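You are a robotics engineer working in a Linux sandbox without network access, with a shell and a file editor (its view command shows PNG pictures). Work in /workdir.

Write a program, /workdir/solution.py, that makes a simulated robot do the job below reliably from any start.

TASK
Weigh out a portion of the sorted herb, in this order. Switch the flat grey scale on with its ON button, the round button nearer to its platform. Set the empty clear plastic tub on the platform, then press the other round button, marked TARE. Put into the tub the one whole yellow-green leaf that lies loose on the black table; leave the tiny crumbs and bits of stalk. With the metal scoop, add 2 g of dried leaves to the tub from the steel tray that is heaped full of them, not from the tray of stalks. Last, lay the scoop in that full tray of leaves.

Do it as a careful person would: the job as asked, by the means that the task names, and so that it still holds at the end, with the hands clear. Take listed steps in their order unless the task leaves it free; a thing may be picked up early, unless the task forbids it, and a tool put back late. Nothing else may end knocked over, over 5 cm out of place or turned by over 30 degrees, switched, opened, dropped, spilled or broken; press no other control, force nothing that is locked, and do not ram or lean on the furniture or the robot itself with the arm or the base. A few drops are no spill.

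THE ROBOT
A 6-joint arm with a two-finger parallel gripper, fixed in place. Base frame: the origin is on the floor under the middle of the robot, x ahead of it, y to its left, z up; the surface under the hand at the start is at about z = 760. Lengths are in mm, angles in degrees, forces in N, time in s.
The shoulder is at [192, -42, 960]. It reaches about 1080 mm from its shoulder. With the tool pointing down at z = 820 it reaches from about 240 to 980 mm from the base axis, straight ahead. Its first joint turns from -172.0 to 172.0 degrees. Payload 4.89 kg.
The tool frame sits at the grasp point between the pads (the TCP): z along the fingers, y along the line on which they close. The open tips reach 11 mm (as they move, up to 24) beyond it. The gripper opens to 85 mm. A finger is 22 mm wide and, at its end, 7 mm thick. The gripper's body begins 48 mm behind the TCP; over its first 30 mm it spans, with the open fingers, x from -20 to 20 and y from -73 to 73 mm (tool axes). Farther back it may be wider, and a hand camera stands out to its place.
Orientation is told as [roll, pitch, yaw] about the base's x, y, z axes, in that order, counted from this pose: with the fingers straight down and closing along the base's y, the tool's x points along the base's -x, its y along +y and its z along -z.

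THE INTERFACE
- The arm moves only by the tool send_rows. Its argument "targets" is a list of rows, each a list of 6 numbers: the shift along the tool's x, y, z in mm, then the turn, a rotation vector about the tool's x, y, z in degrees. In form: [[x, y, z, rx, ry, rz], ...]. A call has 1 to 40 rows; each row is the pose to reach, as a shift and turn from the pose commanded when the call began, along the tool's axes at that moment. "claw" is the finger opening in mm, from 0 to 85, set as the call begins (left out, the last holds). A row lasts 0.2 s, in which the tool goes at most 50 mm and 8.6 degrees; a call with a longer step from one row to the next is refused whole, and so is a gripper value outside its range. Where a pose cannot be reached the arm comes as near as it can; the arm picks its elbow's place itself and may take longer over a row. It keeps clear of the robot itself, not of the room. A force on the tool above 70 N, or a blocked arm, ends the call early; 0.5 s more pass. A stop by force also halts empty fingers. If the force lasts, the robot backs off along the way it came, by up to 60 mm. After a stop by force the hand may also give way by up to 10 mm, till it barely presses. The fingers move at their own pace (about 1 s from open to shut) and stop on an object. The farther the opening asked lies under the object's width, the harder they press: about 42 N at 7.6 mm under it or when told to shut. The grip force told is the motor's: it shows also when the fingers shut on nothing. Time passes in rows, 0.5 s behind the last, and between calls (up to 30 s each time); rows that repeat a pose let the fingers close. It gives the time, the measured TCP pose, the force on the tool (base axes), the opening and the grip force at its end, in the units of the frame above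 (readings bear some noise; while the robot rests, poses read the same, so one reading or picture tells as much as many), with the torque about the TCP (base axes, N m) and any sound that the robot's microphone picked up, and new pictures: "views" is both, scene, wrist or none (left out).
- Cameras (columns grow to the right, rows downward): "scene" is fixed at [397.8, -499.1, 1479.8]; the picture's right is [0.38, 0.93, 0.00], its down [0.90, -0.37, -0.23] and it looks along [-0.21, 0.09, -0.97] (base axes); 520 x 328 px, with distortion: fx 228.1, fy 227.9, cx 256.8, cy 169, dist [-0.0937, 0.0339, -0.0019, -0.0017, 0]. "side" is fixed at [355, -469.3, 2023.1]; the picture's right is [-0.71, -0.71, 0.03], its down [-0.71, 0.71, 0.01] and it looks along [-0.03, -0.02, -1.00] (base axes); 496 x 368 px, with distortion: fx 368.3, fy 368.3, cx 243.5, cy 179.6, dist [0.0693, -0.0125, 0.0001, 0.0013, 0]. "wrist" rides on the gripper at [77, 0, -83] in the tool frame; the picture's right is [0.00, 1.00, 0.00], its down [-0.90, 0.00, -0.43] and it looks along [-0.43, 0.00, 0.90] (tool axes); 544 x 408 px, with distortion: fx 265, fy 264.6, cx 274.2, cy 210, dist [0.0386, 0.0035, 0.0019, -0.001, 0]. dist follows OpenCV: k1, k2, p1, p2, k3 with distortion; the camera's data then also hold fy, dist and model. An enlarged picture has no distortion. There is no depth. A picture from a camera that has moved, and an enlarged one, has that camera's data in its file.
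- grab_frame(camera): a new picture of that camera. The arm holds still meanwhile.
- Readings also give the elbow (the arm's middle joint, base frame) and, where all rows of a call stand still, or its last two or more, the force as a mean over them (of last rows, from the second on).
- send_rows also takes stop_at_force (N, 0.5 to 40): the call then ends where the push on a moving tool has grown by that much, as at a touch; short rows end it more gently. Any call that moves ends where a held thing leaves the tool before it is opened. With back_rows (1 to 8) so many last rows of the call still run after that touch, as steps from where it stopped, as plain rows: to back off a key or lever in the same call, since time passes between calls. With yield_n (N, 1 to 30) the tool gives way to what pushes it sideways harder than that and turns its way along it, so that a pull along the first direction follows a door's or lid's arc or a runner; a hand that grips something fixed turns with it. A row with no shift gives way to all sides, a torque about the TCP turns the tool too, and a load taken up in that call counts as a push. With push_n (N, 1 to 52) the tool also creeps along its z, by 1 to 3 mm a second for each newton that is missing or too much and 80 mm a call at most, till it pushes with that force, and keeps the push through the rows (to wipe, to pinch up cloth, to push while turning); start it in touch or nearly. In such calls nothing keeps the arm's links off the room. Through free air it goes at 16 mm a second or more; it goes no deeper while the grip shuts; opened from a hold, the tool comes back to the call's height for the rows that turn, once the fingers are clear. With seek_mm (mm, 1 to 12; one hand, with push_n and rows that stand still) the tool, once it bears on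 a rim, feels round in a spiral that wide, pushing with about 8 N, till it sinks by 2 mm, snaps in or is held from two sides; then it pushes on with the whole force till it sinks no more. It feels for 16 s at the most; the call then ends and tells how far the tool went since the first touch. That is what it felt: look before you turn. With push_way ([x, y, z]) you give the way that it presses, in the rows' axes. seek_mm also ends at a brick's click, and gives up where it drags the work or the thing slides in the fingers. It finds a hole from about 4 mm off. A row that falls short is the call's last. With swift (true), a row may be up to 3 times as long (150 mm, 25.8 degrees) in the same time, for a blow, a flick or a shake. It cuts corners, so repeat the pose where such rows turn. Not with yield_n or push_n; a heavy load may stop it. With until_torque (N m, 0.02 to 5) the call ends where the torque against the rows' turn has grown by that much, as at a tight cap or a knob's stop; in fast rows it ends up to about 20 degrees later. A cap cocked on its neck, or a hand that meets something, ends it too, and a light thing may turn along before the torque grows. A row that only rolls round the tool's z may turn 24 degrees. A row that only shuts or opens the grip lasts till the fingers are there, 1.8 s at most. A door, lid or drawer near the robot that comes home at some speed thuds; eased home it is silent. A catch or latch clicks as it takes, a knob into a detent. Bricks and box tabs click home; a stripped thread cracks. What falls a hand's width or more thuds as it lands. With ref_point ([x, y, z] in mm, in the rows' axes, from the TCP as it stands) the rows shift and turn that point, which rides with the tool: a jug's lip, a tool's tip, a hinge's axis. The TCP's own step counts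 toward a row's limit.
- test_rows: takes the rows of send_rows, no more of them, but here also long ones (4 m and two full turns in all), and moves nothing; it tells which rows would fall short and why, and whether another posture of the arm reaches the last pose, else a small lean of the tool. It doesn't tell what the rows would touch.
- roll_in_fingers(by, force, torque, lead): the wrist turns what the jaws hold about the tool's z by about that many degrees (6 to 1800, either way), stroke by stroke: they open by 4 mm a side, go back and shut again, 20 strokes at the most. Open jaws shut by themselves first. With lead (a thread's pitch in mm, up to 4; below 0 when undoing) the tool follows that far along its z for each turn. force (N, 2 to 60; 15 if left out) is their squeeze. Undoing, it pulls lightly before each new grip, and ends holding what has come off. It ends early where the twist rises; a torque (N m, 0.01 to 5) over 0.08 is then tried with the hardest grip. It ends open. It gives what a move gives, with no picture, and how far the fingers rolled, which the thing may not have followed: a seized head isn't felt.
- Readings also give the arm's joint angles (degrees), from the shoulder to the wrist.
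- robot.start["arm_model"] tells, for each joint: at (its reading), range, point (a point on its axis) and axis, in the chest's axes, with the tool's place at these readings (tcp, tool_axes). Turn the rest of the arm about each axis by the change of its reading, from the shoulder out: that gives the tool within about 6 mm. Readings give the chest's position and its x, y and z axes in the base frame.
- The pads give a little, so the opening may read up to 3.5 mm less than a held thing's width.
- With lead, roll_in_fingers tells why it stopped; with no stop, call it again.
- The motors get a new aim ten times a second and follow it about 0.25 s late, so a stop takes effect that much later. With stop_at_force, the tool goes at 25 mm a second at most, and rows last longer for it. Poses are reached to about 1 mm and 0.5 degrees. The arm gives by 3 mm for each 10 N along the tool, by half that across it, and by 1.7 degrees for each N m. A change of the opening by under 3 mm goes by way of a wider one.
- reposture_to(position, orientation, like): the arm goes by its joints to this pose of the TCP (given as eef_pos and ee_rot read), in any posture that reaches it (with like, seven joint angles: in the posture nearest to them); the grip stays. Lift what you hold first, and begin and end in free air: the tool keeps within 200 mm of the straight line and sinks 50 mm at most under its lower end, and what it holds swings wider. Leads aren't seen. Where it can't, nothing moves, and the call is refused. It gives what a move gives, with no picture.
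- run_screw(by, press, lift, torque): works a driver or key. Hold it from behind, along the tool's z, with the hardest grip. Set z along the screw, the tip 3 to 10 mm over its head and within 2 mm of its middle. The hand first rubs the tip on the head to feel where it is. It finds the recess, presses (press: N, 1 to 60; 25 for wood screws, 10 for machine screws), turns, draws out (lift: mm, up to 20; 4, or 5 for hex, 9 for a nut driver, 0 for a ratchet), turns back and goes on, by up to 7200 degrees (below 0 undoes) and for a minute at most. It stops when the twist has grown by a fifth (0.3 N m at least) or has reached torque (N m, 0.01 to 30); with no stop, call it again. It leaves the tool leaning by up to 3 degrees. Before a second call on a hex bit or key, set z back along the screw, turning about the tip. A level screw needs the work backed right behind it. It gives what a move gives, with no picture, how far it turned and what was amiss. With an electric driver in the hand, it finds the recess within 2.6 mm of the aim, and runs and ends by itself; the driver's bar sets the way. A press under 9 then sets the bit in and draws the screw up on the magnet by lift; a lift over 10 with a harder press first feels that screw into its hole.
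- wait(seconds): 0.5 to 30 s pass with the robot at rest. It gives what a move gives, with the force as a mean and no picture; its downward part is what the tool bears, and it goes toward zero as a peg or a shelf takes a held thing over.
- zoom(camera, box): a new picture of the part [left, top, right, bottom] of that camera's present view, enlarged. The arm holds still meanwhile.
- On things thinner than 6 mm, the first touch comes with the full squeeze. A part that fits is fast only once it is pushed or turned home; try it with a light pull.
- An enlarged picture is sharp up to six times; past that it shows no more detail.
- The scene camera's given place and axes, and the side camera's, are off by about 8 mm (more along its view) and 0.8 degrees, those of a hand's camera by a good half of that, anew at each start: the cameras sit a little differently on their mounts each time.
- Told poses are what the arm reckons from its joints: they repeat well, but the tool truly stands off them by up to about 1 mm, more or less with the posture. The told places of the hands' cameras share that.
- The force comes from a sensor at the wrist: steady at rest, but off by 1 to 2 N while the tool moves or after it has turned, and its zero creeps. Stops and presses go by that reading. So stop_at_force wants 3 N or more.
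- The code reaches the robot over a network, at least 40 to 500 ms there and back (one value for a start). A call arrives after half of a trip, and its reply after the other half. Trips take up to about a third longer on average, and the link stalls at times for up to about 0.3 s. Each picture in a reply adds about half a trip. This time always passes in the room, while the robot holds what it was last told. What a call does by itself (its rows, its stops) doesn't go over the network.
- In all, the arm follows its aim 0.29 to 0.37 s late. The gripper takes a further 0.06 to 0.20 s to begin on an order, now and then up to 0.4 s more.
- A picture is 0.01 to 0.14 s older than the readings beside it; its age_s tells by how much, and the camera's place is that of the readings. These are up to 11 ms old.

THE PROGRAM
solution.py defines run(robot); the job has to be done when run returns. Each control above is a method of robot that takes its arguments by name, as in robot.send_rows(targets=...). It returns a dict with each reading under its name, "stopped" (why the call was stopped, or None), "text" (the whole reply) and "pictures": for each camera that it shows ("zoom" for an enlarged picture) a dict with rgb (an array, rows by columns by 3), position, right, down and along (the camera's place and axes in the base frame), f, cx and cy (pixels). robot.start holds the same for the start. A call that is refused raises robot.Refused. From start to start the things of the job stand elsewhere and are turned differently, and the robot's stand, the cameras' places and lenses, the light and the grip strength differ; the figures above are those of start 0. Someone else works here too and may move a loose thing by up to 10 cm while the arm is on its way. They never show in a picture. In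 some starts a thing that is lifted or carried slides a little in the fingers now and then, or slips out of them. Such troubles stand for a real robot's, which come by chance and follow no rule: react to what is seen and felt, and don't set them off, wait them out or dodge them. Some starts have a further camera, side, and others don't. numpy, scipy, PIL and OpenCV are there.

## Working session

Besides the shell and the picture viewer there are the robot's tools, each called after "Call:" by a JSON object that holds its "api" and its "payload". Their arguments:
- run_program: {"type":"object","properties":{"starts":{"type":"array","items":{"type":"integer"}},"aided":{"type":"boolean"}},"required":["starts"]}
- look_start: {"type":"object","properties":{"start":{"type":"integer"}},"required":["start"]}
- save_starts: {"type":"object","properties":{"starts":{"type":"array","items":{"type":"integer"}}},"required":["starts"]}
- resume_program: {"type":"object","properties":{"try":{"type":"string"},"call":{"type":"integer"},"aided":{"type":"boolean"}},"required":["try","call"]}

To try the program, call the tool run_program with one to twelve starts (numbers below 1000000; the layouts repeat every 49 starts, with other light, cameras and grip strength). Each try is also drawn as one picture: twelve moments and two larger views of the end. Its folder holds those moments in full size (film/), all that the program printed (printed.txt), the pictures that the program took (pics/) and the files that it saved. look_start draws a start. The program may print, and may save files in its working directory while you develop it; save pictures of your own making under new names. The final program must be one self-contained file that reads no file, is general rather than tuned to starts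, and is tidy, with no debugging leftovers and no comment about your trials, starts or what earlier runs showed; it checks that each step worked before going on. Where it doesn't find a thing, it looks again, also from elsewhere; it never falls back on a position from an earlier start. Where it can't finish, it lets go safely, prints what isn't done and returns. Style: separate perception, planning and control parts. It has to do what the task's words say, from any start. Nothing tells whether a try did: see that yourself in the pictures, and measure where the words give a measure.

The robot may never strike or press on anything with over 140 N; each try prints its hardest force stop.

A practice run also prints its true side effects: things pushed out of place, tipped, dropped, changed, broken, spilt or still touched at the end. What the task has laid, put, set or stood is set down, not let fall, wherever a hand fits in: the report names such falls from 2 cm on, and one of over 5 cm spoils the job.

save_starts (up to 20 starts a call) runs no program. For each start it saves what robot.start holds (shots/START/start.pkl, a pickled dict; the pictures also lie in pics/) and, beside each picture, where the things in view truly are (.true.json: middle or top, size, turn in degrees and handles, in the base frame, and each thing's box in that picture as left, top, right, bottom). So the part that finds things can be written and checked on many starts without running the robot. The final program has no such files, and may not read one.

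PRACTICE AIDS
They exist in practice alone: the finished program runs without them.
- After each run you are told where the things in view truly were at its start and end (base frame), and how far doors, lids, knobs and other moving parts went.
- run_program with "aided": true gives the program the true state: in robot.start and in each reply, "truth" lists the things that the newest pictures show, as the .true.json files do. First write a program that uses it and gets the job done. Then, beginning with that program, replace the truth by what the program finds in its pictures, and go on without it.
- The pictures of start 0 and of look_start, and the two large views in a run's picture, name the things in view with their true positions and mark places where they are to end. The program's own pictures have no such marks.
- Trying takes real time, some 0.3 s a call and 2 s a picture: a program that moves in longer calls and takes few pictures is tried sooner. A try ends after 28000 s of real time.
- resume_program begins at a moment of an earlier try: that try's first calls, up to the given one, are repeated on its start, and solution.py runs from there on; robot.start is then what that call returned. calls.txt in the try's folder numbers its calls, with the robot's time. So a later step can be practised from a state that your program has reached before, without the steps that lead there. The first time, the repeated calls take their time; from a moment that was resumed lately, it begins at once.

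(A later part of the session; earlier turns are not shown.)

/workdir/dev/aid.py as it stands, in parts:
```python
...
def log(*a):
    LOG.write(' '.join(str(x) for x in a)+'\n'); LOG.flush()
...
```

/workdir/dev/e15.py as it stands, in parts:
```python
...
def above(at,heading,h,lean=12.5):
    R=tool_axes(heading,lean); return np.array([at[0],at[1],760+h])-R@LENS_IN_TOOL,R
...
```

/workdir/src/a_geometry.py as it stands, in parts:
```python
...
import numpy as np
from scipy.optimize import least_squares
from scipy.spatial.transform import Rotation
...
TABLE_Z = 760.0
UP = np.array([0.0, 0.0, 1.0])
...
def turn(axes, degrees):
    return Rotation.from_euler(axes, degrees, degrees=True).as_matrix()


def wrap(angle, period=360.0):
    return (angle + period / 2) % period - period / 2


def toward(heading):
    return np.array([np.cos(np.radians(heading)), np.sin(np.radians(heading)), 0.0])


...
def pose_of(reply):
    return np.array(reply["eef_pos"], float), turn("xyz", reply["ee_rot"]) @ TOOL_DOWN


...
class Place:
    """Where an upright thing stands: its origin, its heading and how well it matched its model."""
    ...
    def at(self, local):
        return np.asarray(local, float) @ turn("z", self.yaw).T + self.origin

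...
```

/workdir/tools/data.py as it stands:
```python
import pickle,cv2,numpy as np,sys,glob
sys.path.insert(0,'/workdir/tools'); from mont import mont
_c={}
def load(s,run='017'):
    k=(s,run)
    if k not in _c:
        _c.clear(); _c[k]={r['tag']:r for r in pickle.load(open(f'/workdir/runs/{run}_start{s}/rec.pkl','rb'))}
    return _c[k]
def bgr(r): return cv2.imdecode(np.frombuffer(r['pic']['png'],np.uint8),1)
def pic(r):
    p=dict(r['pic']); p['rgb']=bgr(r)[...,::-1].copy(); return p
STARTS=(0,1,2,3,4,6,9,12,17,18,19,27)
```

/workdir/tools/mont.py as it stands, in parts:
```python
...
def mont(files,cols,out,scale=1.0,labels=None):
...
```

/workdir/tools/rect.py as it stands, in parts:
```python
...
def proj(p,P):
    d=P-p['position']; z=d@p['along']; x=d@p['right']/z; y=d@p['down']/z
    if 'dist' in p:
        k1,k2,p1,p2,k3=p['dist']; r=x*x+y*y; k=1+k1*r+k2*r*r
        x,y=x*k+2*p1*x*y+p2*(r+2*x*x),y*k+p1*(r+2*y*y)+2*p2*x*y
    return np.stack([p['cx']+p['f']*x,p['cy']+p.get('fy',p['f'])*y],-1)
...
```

View /workdir/view/a.png

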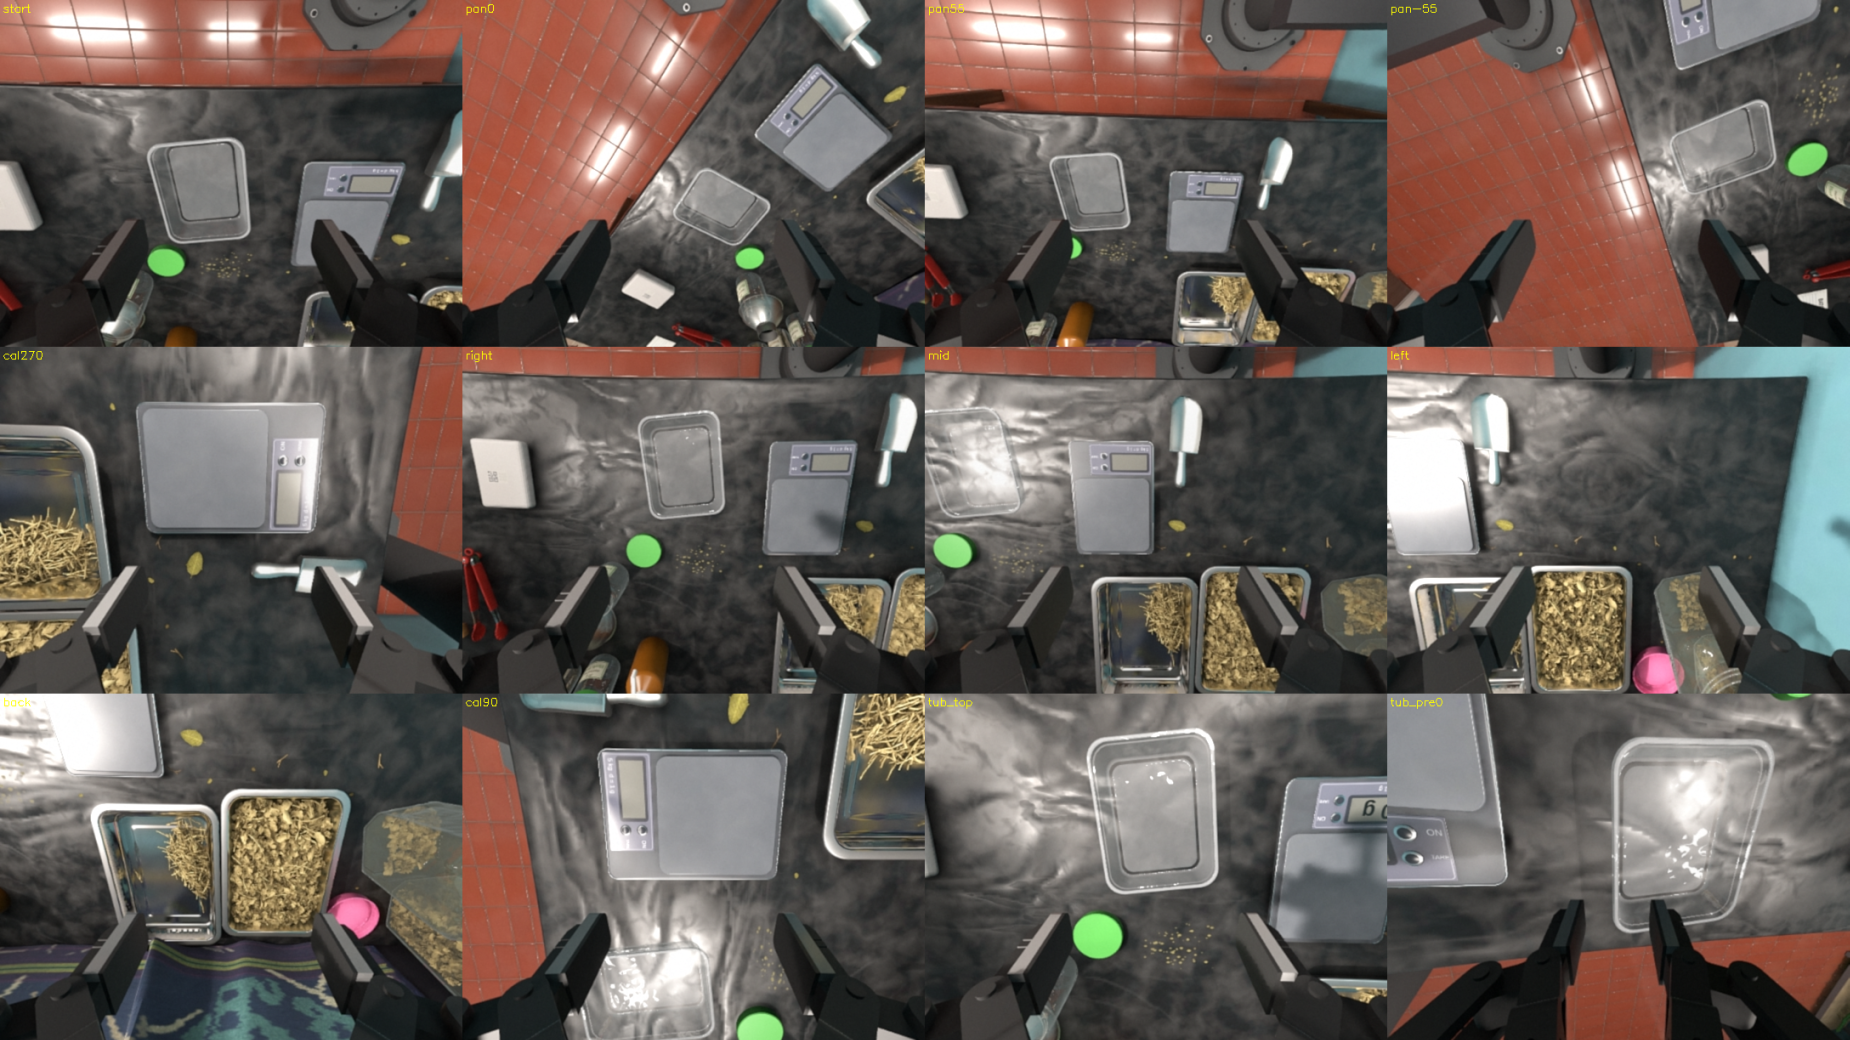

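```bash
cd /workdir && cat > src/b_vision.py <<'E'


# ======================================================================================================
# Perception: cameras and outline matching
# ======================================================================================================

class View:
    """One picture and the camera that took it. `tool` and `opening` are given for the hand's camera."""

    def __init__(self, picture, tool=None, opening=85.0, mount=np.zeros(6)):
        self.rgb = np.ascontiguousarray(picture["rgb"], np.uint8)
        self.size = np.array(self.rgb.shape[1::-1])
        self.focal = np.array([picture["f"], picture.get("fy", picture["f"])], float)
        self.middle = np.array([picture["cx"], picture["cy"]], float)
        self.dist = np.array(picture.get("dist") or np.zeros(5), float)
        self.told_origin = np.array(picture["position"], float)
        self.told_axes = Rotation.from_matrix(
            np.column_stack([picture["right"], picture["down"], picture["along"]])).as_matrix()
        self.tool = tool
        self.remount(mount)
        self.blur = max(1.0, self.focal[0] / 700)
        self.shade = cv2.GaussianBlur(np.log(self.rgb.mean(axis=2, dtype=np.float32) + 25), (0, 0), 0.6 * self.blur)
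        self.clear = np.ones(self.shade.shape, np.uint8)
        if tool is not None:
            for part in finger_hulls(opening):
                self.hide(part @ tool[1].T + tool[0])

    def remount(self, mount):
        """Corrects the told camera by a shift (mm) and a turn (degrees) along its own axes."""
        self.origin = self.told_origin + self.told_axes @ mount[:3]
        self.axes = self.told_axes @ cv2.Rodrigues(np.radians(mount[3:]))[0]

    def hide(self, points):
        """Leaves out the part of the picture that a convex body covers."""
        corners = np.clip(self.project(points), -3000, 3000).astype(np.int32)
        cv2.fillConvexPoly(self.clear, cv2.convexHull(corners), 0)

    def project(self, points):
        local = (np.asarray(points, float) - self.origin) @ self.axes
        flat = local[..., :2] / np.maximum(local[..., 2:], 1e-3)
        if self.dist.any():
            x, y = flat[..., 0], flat[..., 1]
            square = np.minimum(x * x + y * y, 2.5)
            k1, k2, p1, p2, _ = self.dist
            radial = 1 + k1 * square + k2 * square ** 2
            x, y = np.clip(x, -2, 2), np.clip(y, -2, 2)
            flat = flat * radial[..., None] + np.stack([2 * p1 * x * y + p2 * (square + 2 * x * x),
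                                                        p1 * (square + 2 * y * y) + 2 * p2 * x * y], -1)
        return self.middle + self.focal * flat

    def sample(self, image, pixels, blend=cv2.INTER_LINEAR):
        grid = np.atleast_2d(np.clip(pixels, -1e4, 1e4)).astype(np.float32)
        found = cv2.remap(image, grid.reshape(-1, grid.shape[-2], 2), None, blend, borderMode=cv2.BORDER_REPLICATE)
        return found.reshape(np.shape(pixels)[:-1] + image.shape[2:])

    def shows(self, pixels):
        inside = np.all((pixels > 2) & (pixels < self.size - 3), axis=-1)
        return inside & (self.sample(self.clear, pixels, cv2.INTER_NEAREST) > 0)

    def mm_per_pixel(self, point):
        return float(np.linalg.norm(point - self.origin) / self.focal[0])

    def flatten(self, image, points):
        """The image at a grid of points in space, and where that is in sight."""
        pixels = self.project(points)
        step = np.linalg.norm(points[0, 1] - points[0, 0]) / self.mm_per_pixel(points.mean(axis=(0, 1)))
        if step > 1.3:
            image = cv2.GaussianBlur(image, (0, 0), 0.4 * step)
        return self.sample(image, pixels), self.shows(pixels)


def box_corners(x, y, z):
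    return np.array(np.meshgrid(x, y, z), float).reshape(3, -1).T


def finger_hulls(opening):
    """Convex bodies in the tool frame that hold the two fingers and their links."""
    half, tip = opening / 2, 26 - 13 * (opening / 85) ** 2
    for side in (-1, 1):
        yield box_corners((-13, 14), (side * (half - 3), side * (half + 11)), (tip, tip - 45))
        yield np.vstack([box_corners((-20, 17), (side * (half - 3), side * (half + 26)), (tip - 40,)),
                         box_corners((-22, 22), (side * 5, side * 75), (-50, -62))])
    yield box_corners((-22, 22), (-50, 50), (-44, -60))


def grid_on(place, x, y, step, height):
    """Points on a level plane of a thing's own frame; rows run along its y, columns along its x."""
    xs, ys = np.meshgrid(np.arange(x[0], x[1] + step / 2, step), np.arange(y[0], y[1] + step / 2, step))
    return place.at(np.stack([xs, ys, np.full_like(xs, height)], -1))


@dataclass
class Outline:
    """Points on a thing's edges, the outward direction at each, and which side is brighter (0: either)."""
    points: np.ndarray
    outward: np.ndarray
    along: np.ndarray
    inner_brighter: np.ndarray

    @classmethod
    def through(cls, corners, inner_brighter=0, spacing=4.0):
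        """An open line through the corners, which has the inside on its left as seen from above."""
        corners = np.asarray(corners, float)
        way = np.r_[0, np.cumsum(np.linalg.norm(np.diff(corners, axis=0), axis=1))]
        ends = np.linspace(0, way[-1], max(2, int(round(way[-1] / spacing)) + 1))
        line = np.column_stack([np.interp(ends, way, column) for column in corners.T])
        along = np.diff(line, axis=0)
        along /= np.linalg.norm(along, axis=1, keepdims=True)
        return cls((line[1:] + line[:-1]) / 2, np.cross(along, UP), along, np.full(len(along), float(inner_brighter)))

    @classmethod
    def rounded(cls, x, y, radius, height, inner_brighter=0, spacing=4.0):
        corners = []
        for quarter, (cx, cy) in enumerate([(x[1] - radius, y[1] - radius), (x[0] + radius, y[1] - radius),
                                            (x[0] + radius, y[0] + radius), (x[1] - radius, y[0] + radius)]):
            corners += [[cx, cy, height] + radius * toward(90 * quarter + angle) for angle in range(0, 91, 10)]
        return cls.through(corners + corners[:1], inner_brighter, spacing)

    def __add__(self, other):
        return Outline(*(np.concatenate(pair) for pair in zip(vars(self).values(), vars(other).values())))

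    def moved(self, axes, offset):
        return Outline(self.points @ axes.T + offset, self.outward @ axes.T, self.along @ axes.T, self.inner_brighter)

    def placed(self, place):
        return self.moved(turn("z", place.yaw), place.origin)


def edge_field(view, points):
    """Per grid point: the direction of the edge there and its doubled angle, both fading for weak edges."""
    shade, seen = view.flatten(view.shade, points)
    gx, gy = (cv2.Sobel(shade, cv2.CV_32F, *order, scale=0.125) for order in ((1, 0), (0, 1)))
    size = np.sqrt(gx * gx + gy * gy + 0.03 ** 2)
    seen = cv2.erode(seen.astype(np.uint8), np.ones((3, 3), np.uint8))
    gx, gy = gx / size * seen, gy / size * seen
    return np.dstack([gx, gy, gx * gx - gy * gy, 2 * gx * gy])


def search(views, outline, middle, reach, headings, step=4.0, count=4):
    """The places within `reach` of `middle` at which an outline best matches the views, best first."""
    levels = np.round(outline.points[:, 2] / 15)
    radius = int(np.linalg.norm(outline.points[:, :2], axis=1).max() / step) + 2
    cells = int(reach / step)
    side = cv2.getOptimalDFTSize(2 * (cells + radius) + 1)
    span = np.array([-cells - radius, side - 1 - cells - radius]) * step
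    spectra = {}
    for level in np.unique(levels):
        points = grid_on(Place(*middle[:2], TABLE_Z, 0), span, span, step, outline.points[levels == level, 2].mean())
        spectra[level] = fft.rfft2(np.mean([edge_field(view, points) for view in views], axis=0), axes=(0, 1))
    best = np.full((2 * cells + 1,) * 2, -np.inf)
    best_heading = np.zeros_like(best)
    for heading in headings:
        turned, total = outline.moved(turn("z", heading), 0), 0
        nx, ny = (turned.outward[:, :2] / np.linalg.norm(turned.outward[:, :2], axis=1, keepdims=True)).T
        either = turned.inner_brighter == 0
        weights = np.column_stack([-nx * turned.inner_brighter, -ny * turned.inner_brighter,
                                   (nx * nx - ny * ny) * either, 2 * nx * ny * either])
        column, row = np.round(turned.points[:, :2] / step).astype(int).T + radius
        for level, spectrum in spectra.items():
            stencil, chosen = np.zeros((side, side, 4), np.float32), levels == level
            np.add.at(stencil, (row[chosen], column[chosen]), weights[chosen])
            total = total + (spectrum * fft.rfft2(stencil, axes=(0, 1)).conj()).sum(axis=2)
        match = fft.irfft2(total, (side, side))[:len(best), :len(best)] / len(levels)
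        best_heading[match > best] = heading
        best = np.maximum(best, match)
    places = []
    for _ in range(count):
        row, column = np.unravel_index(np.argmax(best), best.shape)
        places.append(Place(middle[0] + (column - cells) * step, middle[1] + (row - cells) * step, TABLE_Z,
                            best_heading[row, column], best[row, column]))
        cv2.circle(best, (int(column), int(row)), int(20 / step), -1.0, -1)
    return places


def nearest_edges(view, outline, reach):
    """For each outline point in sight: the nearest fitting edge, its normal in the picture and its strength."""
    pixels = view.project(outline.points)
    along = view.project(outline.points + outline.along) - pixels
    along /= np.linalg.norm(along, axis=1, keepdims=True) + 1e-9
    normals = along[:, ::-1] * [1, -1]
    outward = np.sum((view.project(outline.points + outline.outward) - pixels) * normals, axis=1)
    normals *= np.where(outward < 0, -1, 1)[:, None]
    unit = view.blur
    reach = max(reach / view.mm_per_pixel(outline.points.mean(axis=0)), 1.2 * unit)
    offsets = np.arange(-np.ceil(2 * reach / unit) - 2, np.ceil(2 * reach / unit) + 3) * unit / 2
    line = pixels[:, None] + offsets[:, None] * normals[:, None]
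    strips = [view.sample(view.shade, line + side * unit * along[:, None]) for side in (-1.5, 0, 1.5)]
    profile = np.mean(strips, axis=0)
    fall = profile[:, :-2] - profile[:, 2:]
    slant = np.abs(strips[0] - strips[2])[:, 1:-1] / 3
    fall = np.where(outline.inner_brighter[:, None] == 0, np.abs(fall), fall * outline.inner_brighter[:, None])
    before, peak, after = fall[:, :-2], fall[:, 1:-1], fall[:, 2:]
    strength = np.clip(peak - slant[:, 1:-1], 0, None) * (peak >= before) * (peak >= after)
    strength /= strength + 0.02
    best = np.argmax(strength * np.exp(-0.5 * (offsets[2:-2] / reach) ** 2), axis=1)
    pick = np.arange(len(best)), best
    nudge = (after - before)[pick] / (2 * (2 * peak - before - after)[pick] + 1e-9)
    found = offsets[2:-2][best] + np.clip(nudge, -0.5, 0.5) * unit / 2
    seen = view.shows(pixels) & view.shows(line[:, 0]) & view.shows(line[:, -1])
    return pixels + found[:, None] * normals, normals, strength[pick] * seen, seen


def fit(views, shape, guess, slack, reaches=(8, 5, 3, 2, 1.5)):
    """Adjusts numbers until the outline shape(numbers) lies on the views' edges; `slack` is their leeway."""
    guess, numbers = np.array(guess, float), np.array(guess, float)
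    for reach in reaches:
        outline = shape(numbers)
        edges = [nearest_edges(view, outline, reach) for view in views]
        softness = [max(0.35 * reach / view.mm_per_pixel(outline.points.mean(axis=0)), 0.5 * view.blur)
                    for view in views]
        strength = np.concatenate([edge[2] for edge in edges])

        def misses(trial):
            points = shape(trial).points
            return np.concatenate([np.sum((view.project(points) - edge[0]) * edge[1], axis=1) / soft
                                   for view, edge, soft in zip(views, edges, softness)])

        miss = misses(numbers)
        slopes = np.column_stack([(misses(numbers + 0.01 * step) - miss) / 0.01 for step in np.diag(slack)])
        drift, change = (numbers - guess) / slack, np.zeros(len(guess))
        for _ in range(4):
            weights = 0.2 * strength / (1 + (miss + slopes @ change) ** 2)
            change = -np.linalg.solve(slopes.T @ (slopes * weights[:, None]) + np.eye(len(guess)),
                                      slopes.T @ (weights * miss) + drift)
        numbers = numbers + change * slack
    shape(numbers)
    return numbers


def agreement(views, outline):
    """How well an outline lies on the views' edges (0 to 1), and what share of it is in sight."""
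    total = shown = 0.0
    for view in views:
        edges, _, strength, seen = nearest_edges(view, outline, 1.5)
        miss = np.linalg.norm(edges - view.project(outline.points), axis=1)
        leeway = max(0.8 * view.blur, 1.0 / view.mm_per_pixel(outline.points.mean(axis=0)))
        total += np.sum(strength * np.exp(-0.5 * (miss / leeway) ** 2))
        shown += seen.sum()
    count = len(outline.points)
    return total / max(shown, 0.5 * count), shown / (count * len(views))


def refine(views, outline, place, reaches=(8, 5, 3, 2, 1.5)):
    x, y, yaw = fit(views, lambda n: outline.placed(Place(n[0], n[1], place.z, n[2])),
                    [place.x, place.y, place.yaw], np.array([10.0, 10.0, 8.0]), reaches)
    found = Place(x, y, place.z, wrap(yaw))
    return replace(found, score=agreement(views, outline.placed(found))[0])


def locate(views, outline, middle, reach, headings, step=4.0, count=4):
    """Searches for an outline and refines the best matches; best first."""
    rough = search(views, outline, middle, reach, headings, step, count)
    return sorted((refine(views, outline, place) for place in rough), key=lambda place: -place.score)
E
sed -i 's/^from scipy.optimize import least_squares/from scipy import fft/' src/a_geometry.py
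cat > tools/pv.py <<'E'
import time
exec(open('/workdir/tools/data.py').read())
for _f in ('a_geometry','b_vision','c_things'):
    try: exec(open(f'/workdir/src/{_f}.py').read())
    except FileNotFoundError: pass
def view(r,mount=np.zeros(6)): return View(pic(r),pose_of(r),r['width'],mount)
def scale_of(r):
    t=r['truth']['scale platform_top']; return Place(*t['top'][:2],760,t['yaw']+90)
def place_of(r,n,dyaw=0):
    t=r['truth'][n]; return Place(*t['centre'][:2],760,t['yaw']+dyaw)
def draw(v,outs=(),k=1,mask=True):
    im=v.rgb[...,::-1].copy()
    if mask: im[v.clear==0,2]=110
    if k!=1: im=cv2.resize(im,None,fx=k,fy=k,interpolation=cv2.INTER_CUBIC)
    for o,c in zip(outs,[(0,255,0),(0,0,255),(255,0,255),(255,255,0)]*5):
        for u in (v.project(o.points)+.5)*k-.5:
            if 0<=u[0]<im.shape[1]-1 and 0<=u[1]<im.shape[0]-1: im[int(round(u[1])),int(round(u[0]))]=c
    return im
def crop(v,outs,k=3,pad=20,size=(400,300)):
    u=v.project(outs[0].points); c=(u.min(0)+u.max(0))/2; k=min(size[0]/(np.ptp(u[:,0])+pad),size[1]/(np.ptp(u[:,1])+pad))
    M=np.array([[k,0,size[0]/2-k*c[0]],[0,k,size[1]/2-k*c[1]]])
    im=cv2.warpAffine(v.rgb[...,::-1],M,size,flags=cv2.INTER_CUBIC)
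    for o,col in zip(outs,[(0,255,0),(0,0,255),(255,0,255),(255,255,0)]*5):
        for p in v.project(o.points)@M[:,:2].T+M[:,2]:
            if np.all(np.abs(p)<1e4): cv2.circle(im,(int(round(p[0])),int(round(p[1]))),1,col,-1)
    return im
def err(p,t,period=360): 
    l=t.local(p.origin); return np.array([l[0],l[1],wrap(p.yaw-t.yaw,period)])
E
cat > /tmp/v2.py <<'E'
exec(open('/workdir/tools/pv.py').read())
D=load(1)
tags=['mid','on_before','tub_pre0','leaf_pre0','leaf_lift','scoop_pre0']
mont([draw(view(D[t])) for t in tags],3,'view/a.png',1,[t+str(D[t]['width']) for t in tags])
E
python3 /tmp/v2.py
```

```text
Traceback (most recent call last):
  File "/tmp/v2.py", line 4, in <module>
    mont([draw(view(D[t])) for t in tags],3,'view/a.png',1,[t+str(D[t]['width']) for t in tags])
               ~~~~^^^^^^
  File "<string>", line 6, in view
  File "<string>", line 15, in __init__
ValueError: The truth value of an array with more than one element is ambiguous. Use a.any() or a.all()
```

View /workdir/view/a.png

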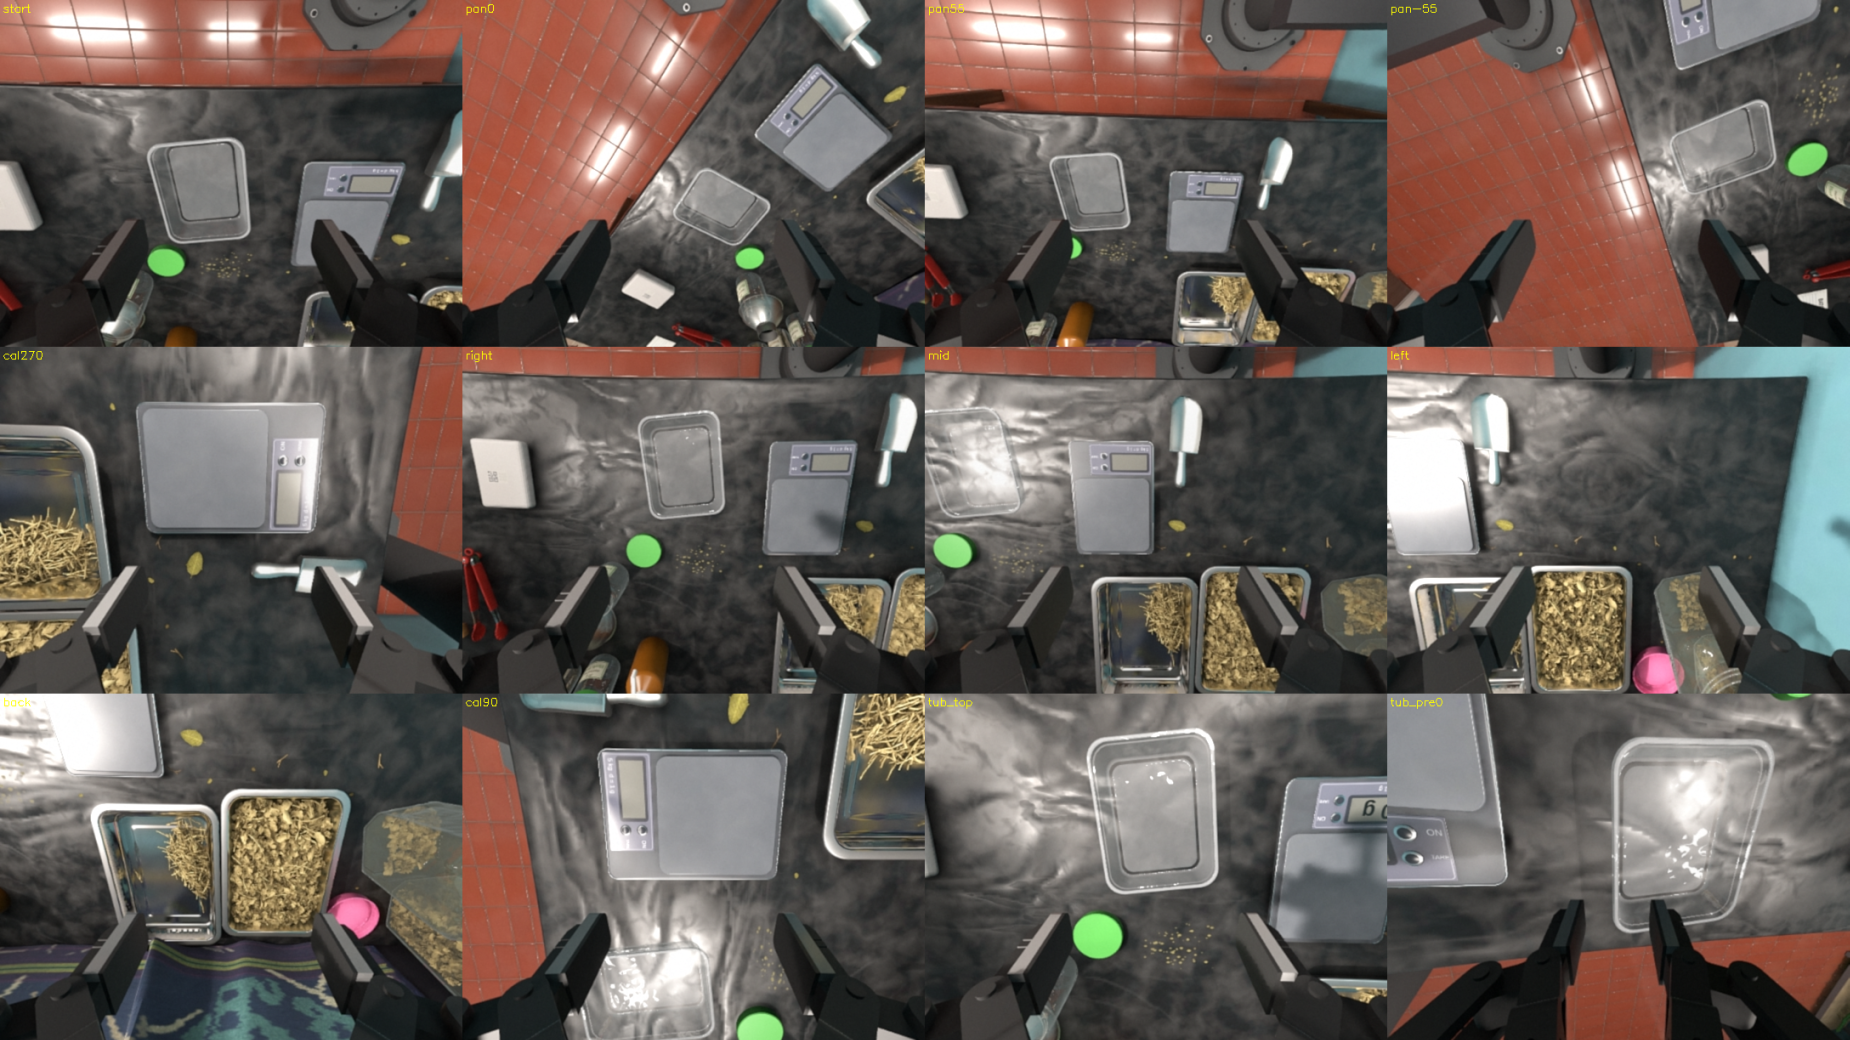

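```bash
cd /workdir && sed -i 's/np.array(picture.get("dist") or np.zeros(5), float)/np.array(picture.get("dist", np.zeros(5)), float)/' src/b_vision.py && python3 /tmp/v2.py && echo ok
```

```text
ok
```

View /workdir/view/a.png

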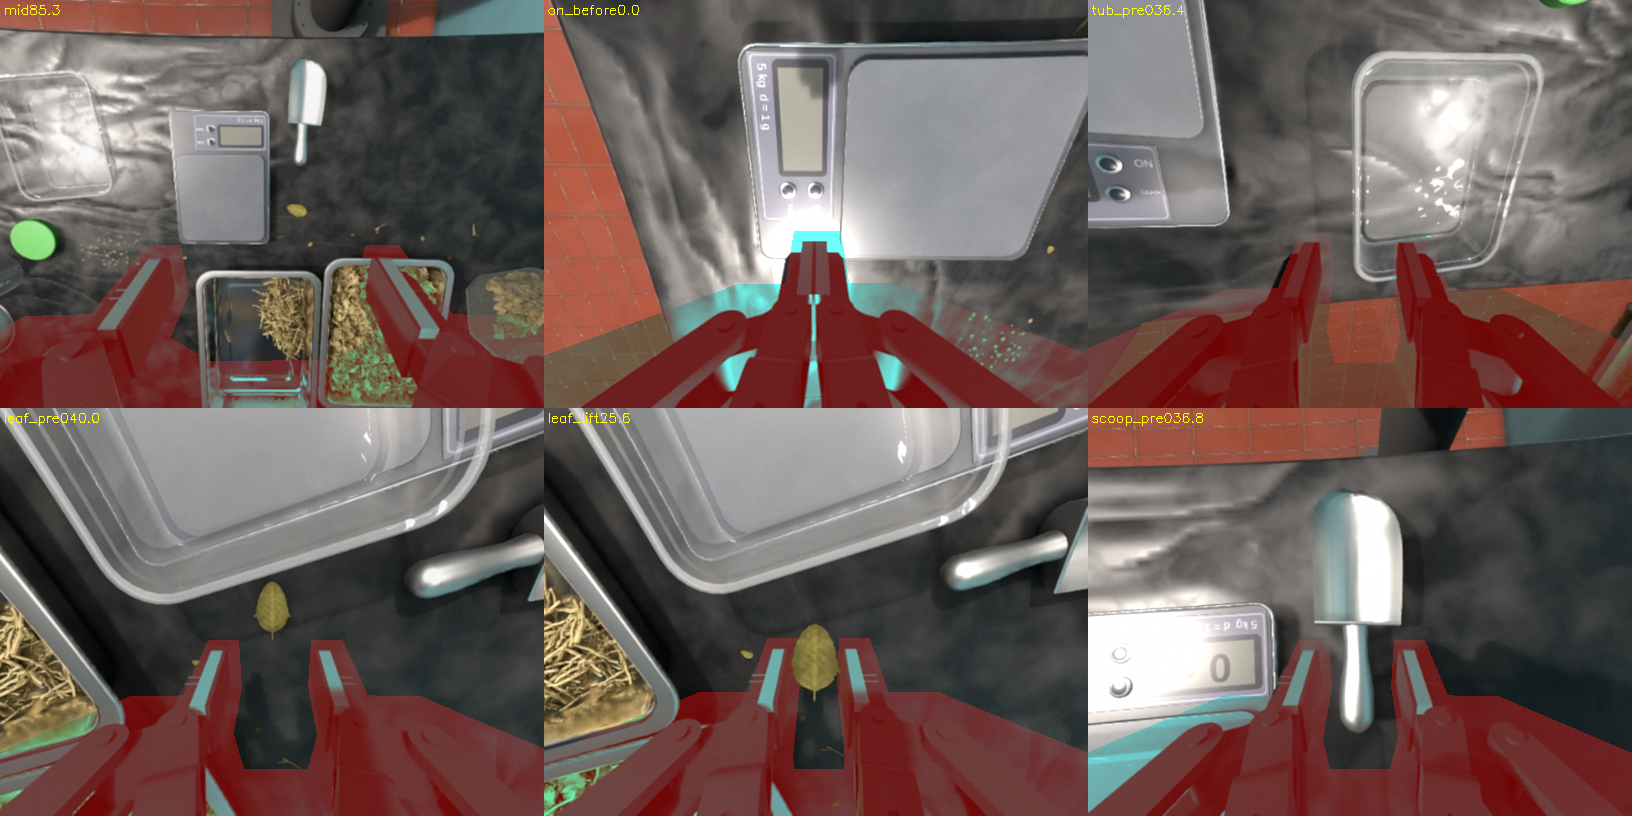

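```bash
cd /workdir && python3 - <<'E'
s=open('src/b_vision.py').read()
a=s.index('    half, tip = opening / 2'); b=s.index('def grid_on')
s=s[:a]+'''    half, tip = opening / 2, 25 - 13 * (opening / 85) ** 2
    for side in (-1, 1):
        yield np.vstack([box_corners((-12, 13), (side * (half - 2), side * (half + 11)), (tip,)),
                         box_corners((-12, 13), (side * (half - 2), side * (half + 18)), (tip - 22, tip - 45))])
        yield np.vstack([box_corners((-14, 14), (side * half, side * (half + 32)), (tip - 42,)),
                         box_corners((-18, 18), (side * (half - 15), side * 70), (-62,))])


'''+s[b:]
open('src/b_vision.py','w').write(s)
E
cat > src/c_things.py <<'E'


# ======================================================================================================
# Perception: the things of the job
# ======================================================================================================

SCALE = (Outline.rounded((-146, 83), (-81, 81), 12, 17)
         + Outline.rounded((-75, 75), (-73, 73), 13, 21)
         + Outline.rounded((-140, -84.5), (-41.5, 76), 1, 19, spacing=3)
         + Outline.rounded((-125, -89), (-4, 72), 1, 19, -1, spacing=3)
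         + Outline.rounded((-122, -92.5), (0, 68), 1, 19, 1, spacing=3))
TUB = (Outline.rounded((-74, 74), (-94, 94), 24, 43, 1)
       + Outline.rounded((-69.5, 69.5), (-89.5, 89.5), 20, 43, -1))
TRAY = (Outline.rounded((-160, 160), (-113, 113), 32, 44, 1, spacing=6)
        + Outline.rounded((-147, 147), (-100, 100), 20, 44, 0, spacing=6))
E
cat > /tmp/t1.py <<'E'
exec(open('/workdir/tools/pv.py').read())
np.set_printoptions(precision=1,suppress=True,linewidth=200)
for s in STARTS:
    D=load(s); S=scale_of(D['mid']); out=[]
    for tag in ('start','pan0','pan55','pan-55','mid','cal90'):
        v=view(D[tag]); t=time.time()
        P=locate([v],SCALE,[550,-400],550,range(0,360,6),step=5,count=3)
        e=err(P[0],S); sh=agreement([v],SCALE.placed(S))[1]
        out.append(f"{tag}:{P[0].score:.2f}/{P[1].score:.2f}{'*' if np.abs(e).max()<12 else ' '}v{sh:.1f}")
    print(s,*out,round(time.time()-t,1),e)
E
python3 /tmp/t1.py
```

```text
0 start:0.71/0.52*v0.9 pan0:0.62/0.33*v1.0 pan55:0.69/0.33*v1.0 pan-55:0.69/0.33*v0.7 mid:0.67/0.48*v1.0 cal90:0.61/0.35*v1.0 0.1 [ 0.9  3.3 -0.8]
1 start:0.64/0.41*v0.8 pan0:0.59/0.31*v1.0 pan55:0.61/0.32*v0.9 pan-55:0.53/0.31*v0.4 mid:0.58/0.33*v1.0 cal90:0.55/0.30*v1.0 0.1 [-2.8  0.8 -0.6]
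2 start:0.55/0.33*v0.9 pan0:0.60/0.45*v1.0 pan55:0.61/0.39*v1.0 pan-55:0.58/0.43*v1.0 mid:0.58/0.36*v1.0 cal90:0.52/0.29*v1.0 0.1 [-6.   0.3 -1.3]
3 start:0.31/0.30 v0.1 pan0:0.53/0.37*v1.0 pan55:0.32/0.28 v0.1 pan-55:0.44/0.39*v0.8 mid:0.55/0.38*v1.0 cal90:0.58/0.32*v1.0 0.1 [ 0.5  1.8 -1. ]
4 start:0.36/0.31 v0.4 pan0:0.63/0.36*v0.6 pan55:0.34/0.21 v0.3 pan-55:0.27/0.27 v0.0 mid:0.56/0.28*v1.0 cal90:0.60/0.37*v1.0 0.1 [-3.4  0.2 -0.3]
6 start:0.22/0.21 v0.0 pan0:0.23/0.19 v0.0 pan55:0.26/0.22 v0.0 pan-55:0.35/0.33 v0.2 mid:0.68/0.43*v1.0 cal90:0.47/0.40*v1.0 0.1 [7.1 0.8 1.3]
9 start:0.73/0.39*v0.9 pan0:0.72/0.47*v1.0 pan55:0.70/0.38*v1.0 pan-55:0.74/0.41*v1.0 mid:0.69/0.35*v1.0 cal90:0.65/0.41*v1.0 0.1 [ 3.7  0.  -0.1]
12 start:0.34/0.32 v0.3 pan0:0.35/0.31 v0.3 pan55:0.32/0.25 v0.0 pan-55:0.34/0.31 v0.7 mid:0.46/0.30*v1.0 cal90:0.43/0.32*v1.0 0.1 [-2.3  6.4  1. ]
17 start:0.48/0.30*v0.8 pan0:0.44/0.36*v0.9 pan55:0.45/0.28*v1.0 pan-55:0.56/0.29*v0.7 mid:0.48/0.27*v1.0 cal90:0.42/0.29*v1.0 0.2 [-6.9  1.7 -1.2]
18 start:0.33/0.28 v0.3 pan0:0.70/0.41*v0.9 pan55:0.70/0.42*v0.9 pan-55:0.70/0.42*v0.9 mid:0.68/0.36*v1.0 cal90:0.72/0.43*v1.0 0.2 [-5.  -0.1  0.2]
19 start:0.45/0.41*v0.4 pan0:0.63/0.42*v0.7 pan55:0.64/0.42*v0.5 pan-55:0.29/0.27 v0.0 mid:0.62/0.34*v1.0 cal90:0.60/0.37*v1.0 0.2 [ 2.7  1.1 -0.4]
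27 start:0.48/0.25*v1.0 pan0:0.42/0.29*v1.0 pan55:0.43/0.26*v1.0 pan-55:0.39/0.25*v1.0 mid:0.44/0.26*v1.0 cal90:0.46/0.32*v1.0 0.2 [ 2.6 -5.  -0.9]
```

```bash
cd /workdir && cat > /tmp/t2.py <<'E'
exec(open('/workdir/tools/pv.py').read())
np.set_printoptions(precision=1,suppress=True,linewidth=220)
rects=np.array([[-146,83,-81,81,17],[-75,75,-73,73,21],[-140,-84.5,-41.5,76,19],[-125,-89,-4,72,19],[-122,-92.5,0,68,19]],float)
def model(r,ref=rects):
    o=None
    for q,q0,rad,sg,sp in zip(r,ref,(12,13,1,1,1),(0,0,0,-1,1),(4,4,3,3,3)):
        m=Outline.rounded(q0[:2],q0[2:4],rad,q[4],sg,sp)
        m.points[:,0]=np.interp(m.points[:,0],q0[:2],q[:2]); m.points[:,1]=np.interp(m.points[:,1],q0[2:4],q[2:4])
        o=m if o is None else o+m
    return o
R=[]
for s in STARTS:
    D=load(s); S=scale_of(D['mid'])
    tags=['cal270','cal270_z0','right','mid','mid_z0','cal90','cal90_z0','on_before','on_before_z0']
    V=[view(D[t]) for t in tags if t in D]
    def shape0(n):
        for v in V: v.remount(n[:6])
        return SCALE.placed(S)
    m=fit(V,shape0,np.zeros(6),np.array([4,4,4,.5,.5,.5]),(12,8,5,3,2))
    def shape(n):
        for v in V: v.remount(n[:6])
        return model(n[6:].reshape(5,5)).placed(S)
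    n=fit(V,shape,np.r_[m,rects.ravel()],np.r_[2,2,2,.3,.3,.3,np.tile([1.5,1.5,1.5,1.5,1.0],5)],(3,2,1.5,1.5))
    print(s,m,n[:6],round(agreement(V,shape(n))[0],2)); R.append(n[6:].reshape(5,5))
print(np.median(R,0)); print(np.std(R,0))
E
python3 /tmp/t2.py
```

```text
0 [ 1.3  2.6  3.9  0.1 -0.6 -0.1] [-0.2  0.4  1.4 -0.2 -0.4 -0. ] 0.86
1 [ 0.5  1.3  3.2  0.1  0.3 -0.1] [ 0.6  0.2 -0.5 -0.2  0.4 -0. ] 0.81
2 [ 3.2  0.5  7.8 -0.  -0.1 -0.2] [ 2.   2.5  5.4  0.3  0.1 -0.1] 0.84
3 [-1.8 -0.2  4.6  0.   0.1 -0.6] [-3.1 -0.2  1.6  0.   0.3 -0.6] 0.82
4 [ 4.6 -0.6  1.5 -0.1 -0.3 -0. ] [ 2.8 -0.4 -2.3 -0.1 -0.   0.1] 0.77
6 [-5.1 -1.8 -7.7 -0.3  0.1  0. ] [ -6.1   0.2 -11.2   0.    0.2   0.1] 0.82
9 [-3.1 -0.2 -3.6 -0.4  0.2  0.1] [-2.4  2.1 -5.9 -0.2 -0.   0.1] 0.8
12 [-1.   1.1 11.8 -0.1  0.3 -0.1] [-0.9  2.9  9.2  0.1  0.2 -0. ] 0.8
17 [ 3.3  3.1 10.1  0.1  0.1  0.2] [ 4.1  2.5  6.6 -0.2 -0.   0.4] 0.77
18 [ 3.9 -2.4  0.6 -0.3 -0.   0.6] [ 2.4 -1.3 -2.3 -0.2  0.2  0.6] 0.84
19 [-0.8  2.4  1.9  0.4 -0.5 -0. ] [-0.9 -0.  -1.1 -0.  -0.4 -0. ] 0.79
27 [-4.9 -5.9  7.4  0.3  0.  -0.1] [-5.6 -4.6  3.4  0.4  0.1 -0. ] 0.77
[[-148.2   84.9  -82.3   82.7   16.4]
 [ -77.2   76.   -73.8   73.9   21.1]
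 [-141.5  -84.6  -41.6   77.6   18.4]
 [-126.2  -89.7   -3.3   74.1   18.2]
 [-122.6  -93.4    1.1   69.5   18.4]]
[[0.6 0.7 0.9 0.8 0.4]
 [0.6 0.6 1.  0.9 0.4]
 [0.5 0.6 0.8 0.9 0.3]
 [0.6 0.6 0.8 0.9 0.3]
 [0.6 0.6 0.9 0.8 0.3]]
```

```bash
cd /workdir && python3 - <<'E'
s=open('/tmp/t2.py').read()
s=s.replace("rects=np.array([[-146,83,-81,81,17],[-75,75,-73,73,21],[-140,-84.5,-41.5,76,19],[-125,-89,-4,72,19],[-122,-92.5,0,68,19]],float)",
"rects=np.array([[-148.2,84.9,-82.5,82.5,16.4],[-77.2,76,-73.8,73.8,21],[-141.5,-84.6,-41.6,77.6,18.4],[-126.2,-89.7,-3.3,74.1,18.4],[-122.6,-93.4,1.1,69.5,18.4]],float)")
s=s.replace("R=[]","R=[]; SCALE=model(rects); MM={}")
s=s.replace("R.append(","MM[s]=n[:6]; R.append(")
s+="pickle.dump(MM,open('/workdir/tools/mounts.pkl','wb'))\n"
open('/tmp/t2.py','w').write(s)
E
python3 /tmp/t2.py
```

```text
0 [ 1.3  3.7  1.   0.2 -0.7 -0.1] [-0.2  0.5  1.3 -0.2 -0.4 -0.1] 0.86
1 [-0.8  1.7  0.5  0.1  0.5 -0. ] [ 0.6  0.2 -0.5 -0.2  0.4 -0. ] 0.81
2 [ 2.2  2.1  4.7  0.2  0.1 -0.1] [ 2.   2.5  5.5  0.3  0.1 -0.1] 0.84
3 [-2.5  0.6  1.6  0.1  0.2 -0.6] [-3.1 -0.2  1.5  0.   0.3 -0.6] 0.82
4 [ 3.3  0.2 -2.6 -0.1 -0.1  0.1] [ 2.8 -0.3 -2.5 -0.1 -0.   0.1] 0.77
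6 [ -6.6  -1.5 -11.3  -0.2   0.3   0.2] [ -6.2   0.2 -11.3   0.    0.2   0.1] 0.82
9 [-4.9 -0.6 -6.6 -0.4  0.4  0.2] [-2.5  2.1 -5.9 -0.2  0.   0.1] 0.81
12 [-1.9  1.7  9.  -0.   0.4 -0. ] [-1.   2.9  9.2  0.1  0.2 -0. ] 0.8
17 [1.9 3.9 6.8 0.1 0.2 0.4] [ 4.   2.5  6.5 -0.2 -0.   0.4] 0.77
18 [ 3.1 -1.4 -2.7 -0.2  0.1  0.6] [ 2.4 -1.3 -2.3 -0.2  0.2  0.6] 0.84
19 [-1.9  2.8 -0.9  0.4 -0.4  0. ] [-0.9 -0.1 -1.3 -0.1 -0.4  0. ] 0.81
27 [-5.9 -5.1  3.8  0.3  0.2 -0. ] [-5.6 -4.5  3.3  0.4  0.1 -0. ] 0.77
[[-148.3   85.   -82.5   82.9   16.2]
 [ -77.2   76.   -73.8   73.9   21. ]
 [-141.8  -84.7  -41.7   77.8   17.9]
 [-126.2  -89.7   -3.3   74.2   18.1]
 [-122.7  -93.4    1.2   69.5   18.3]]
[[0.6 0.7 1.  0.8 0.3]
 [0.6 0.6 1.  0.9 0.4]
 [0.6 0.6 0.8 0.9 0.4]
 [0.6 0.6 0.8 0.9 0.3]
 [0.6 0.6 0.9 0.8 0.3]]
```

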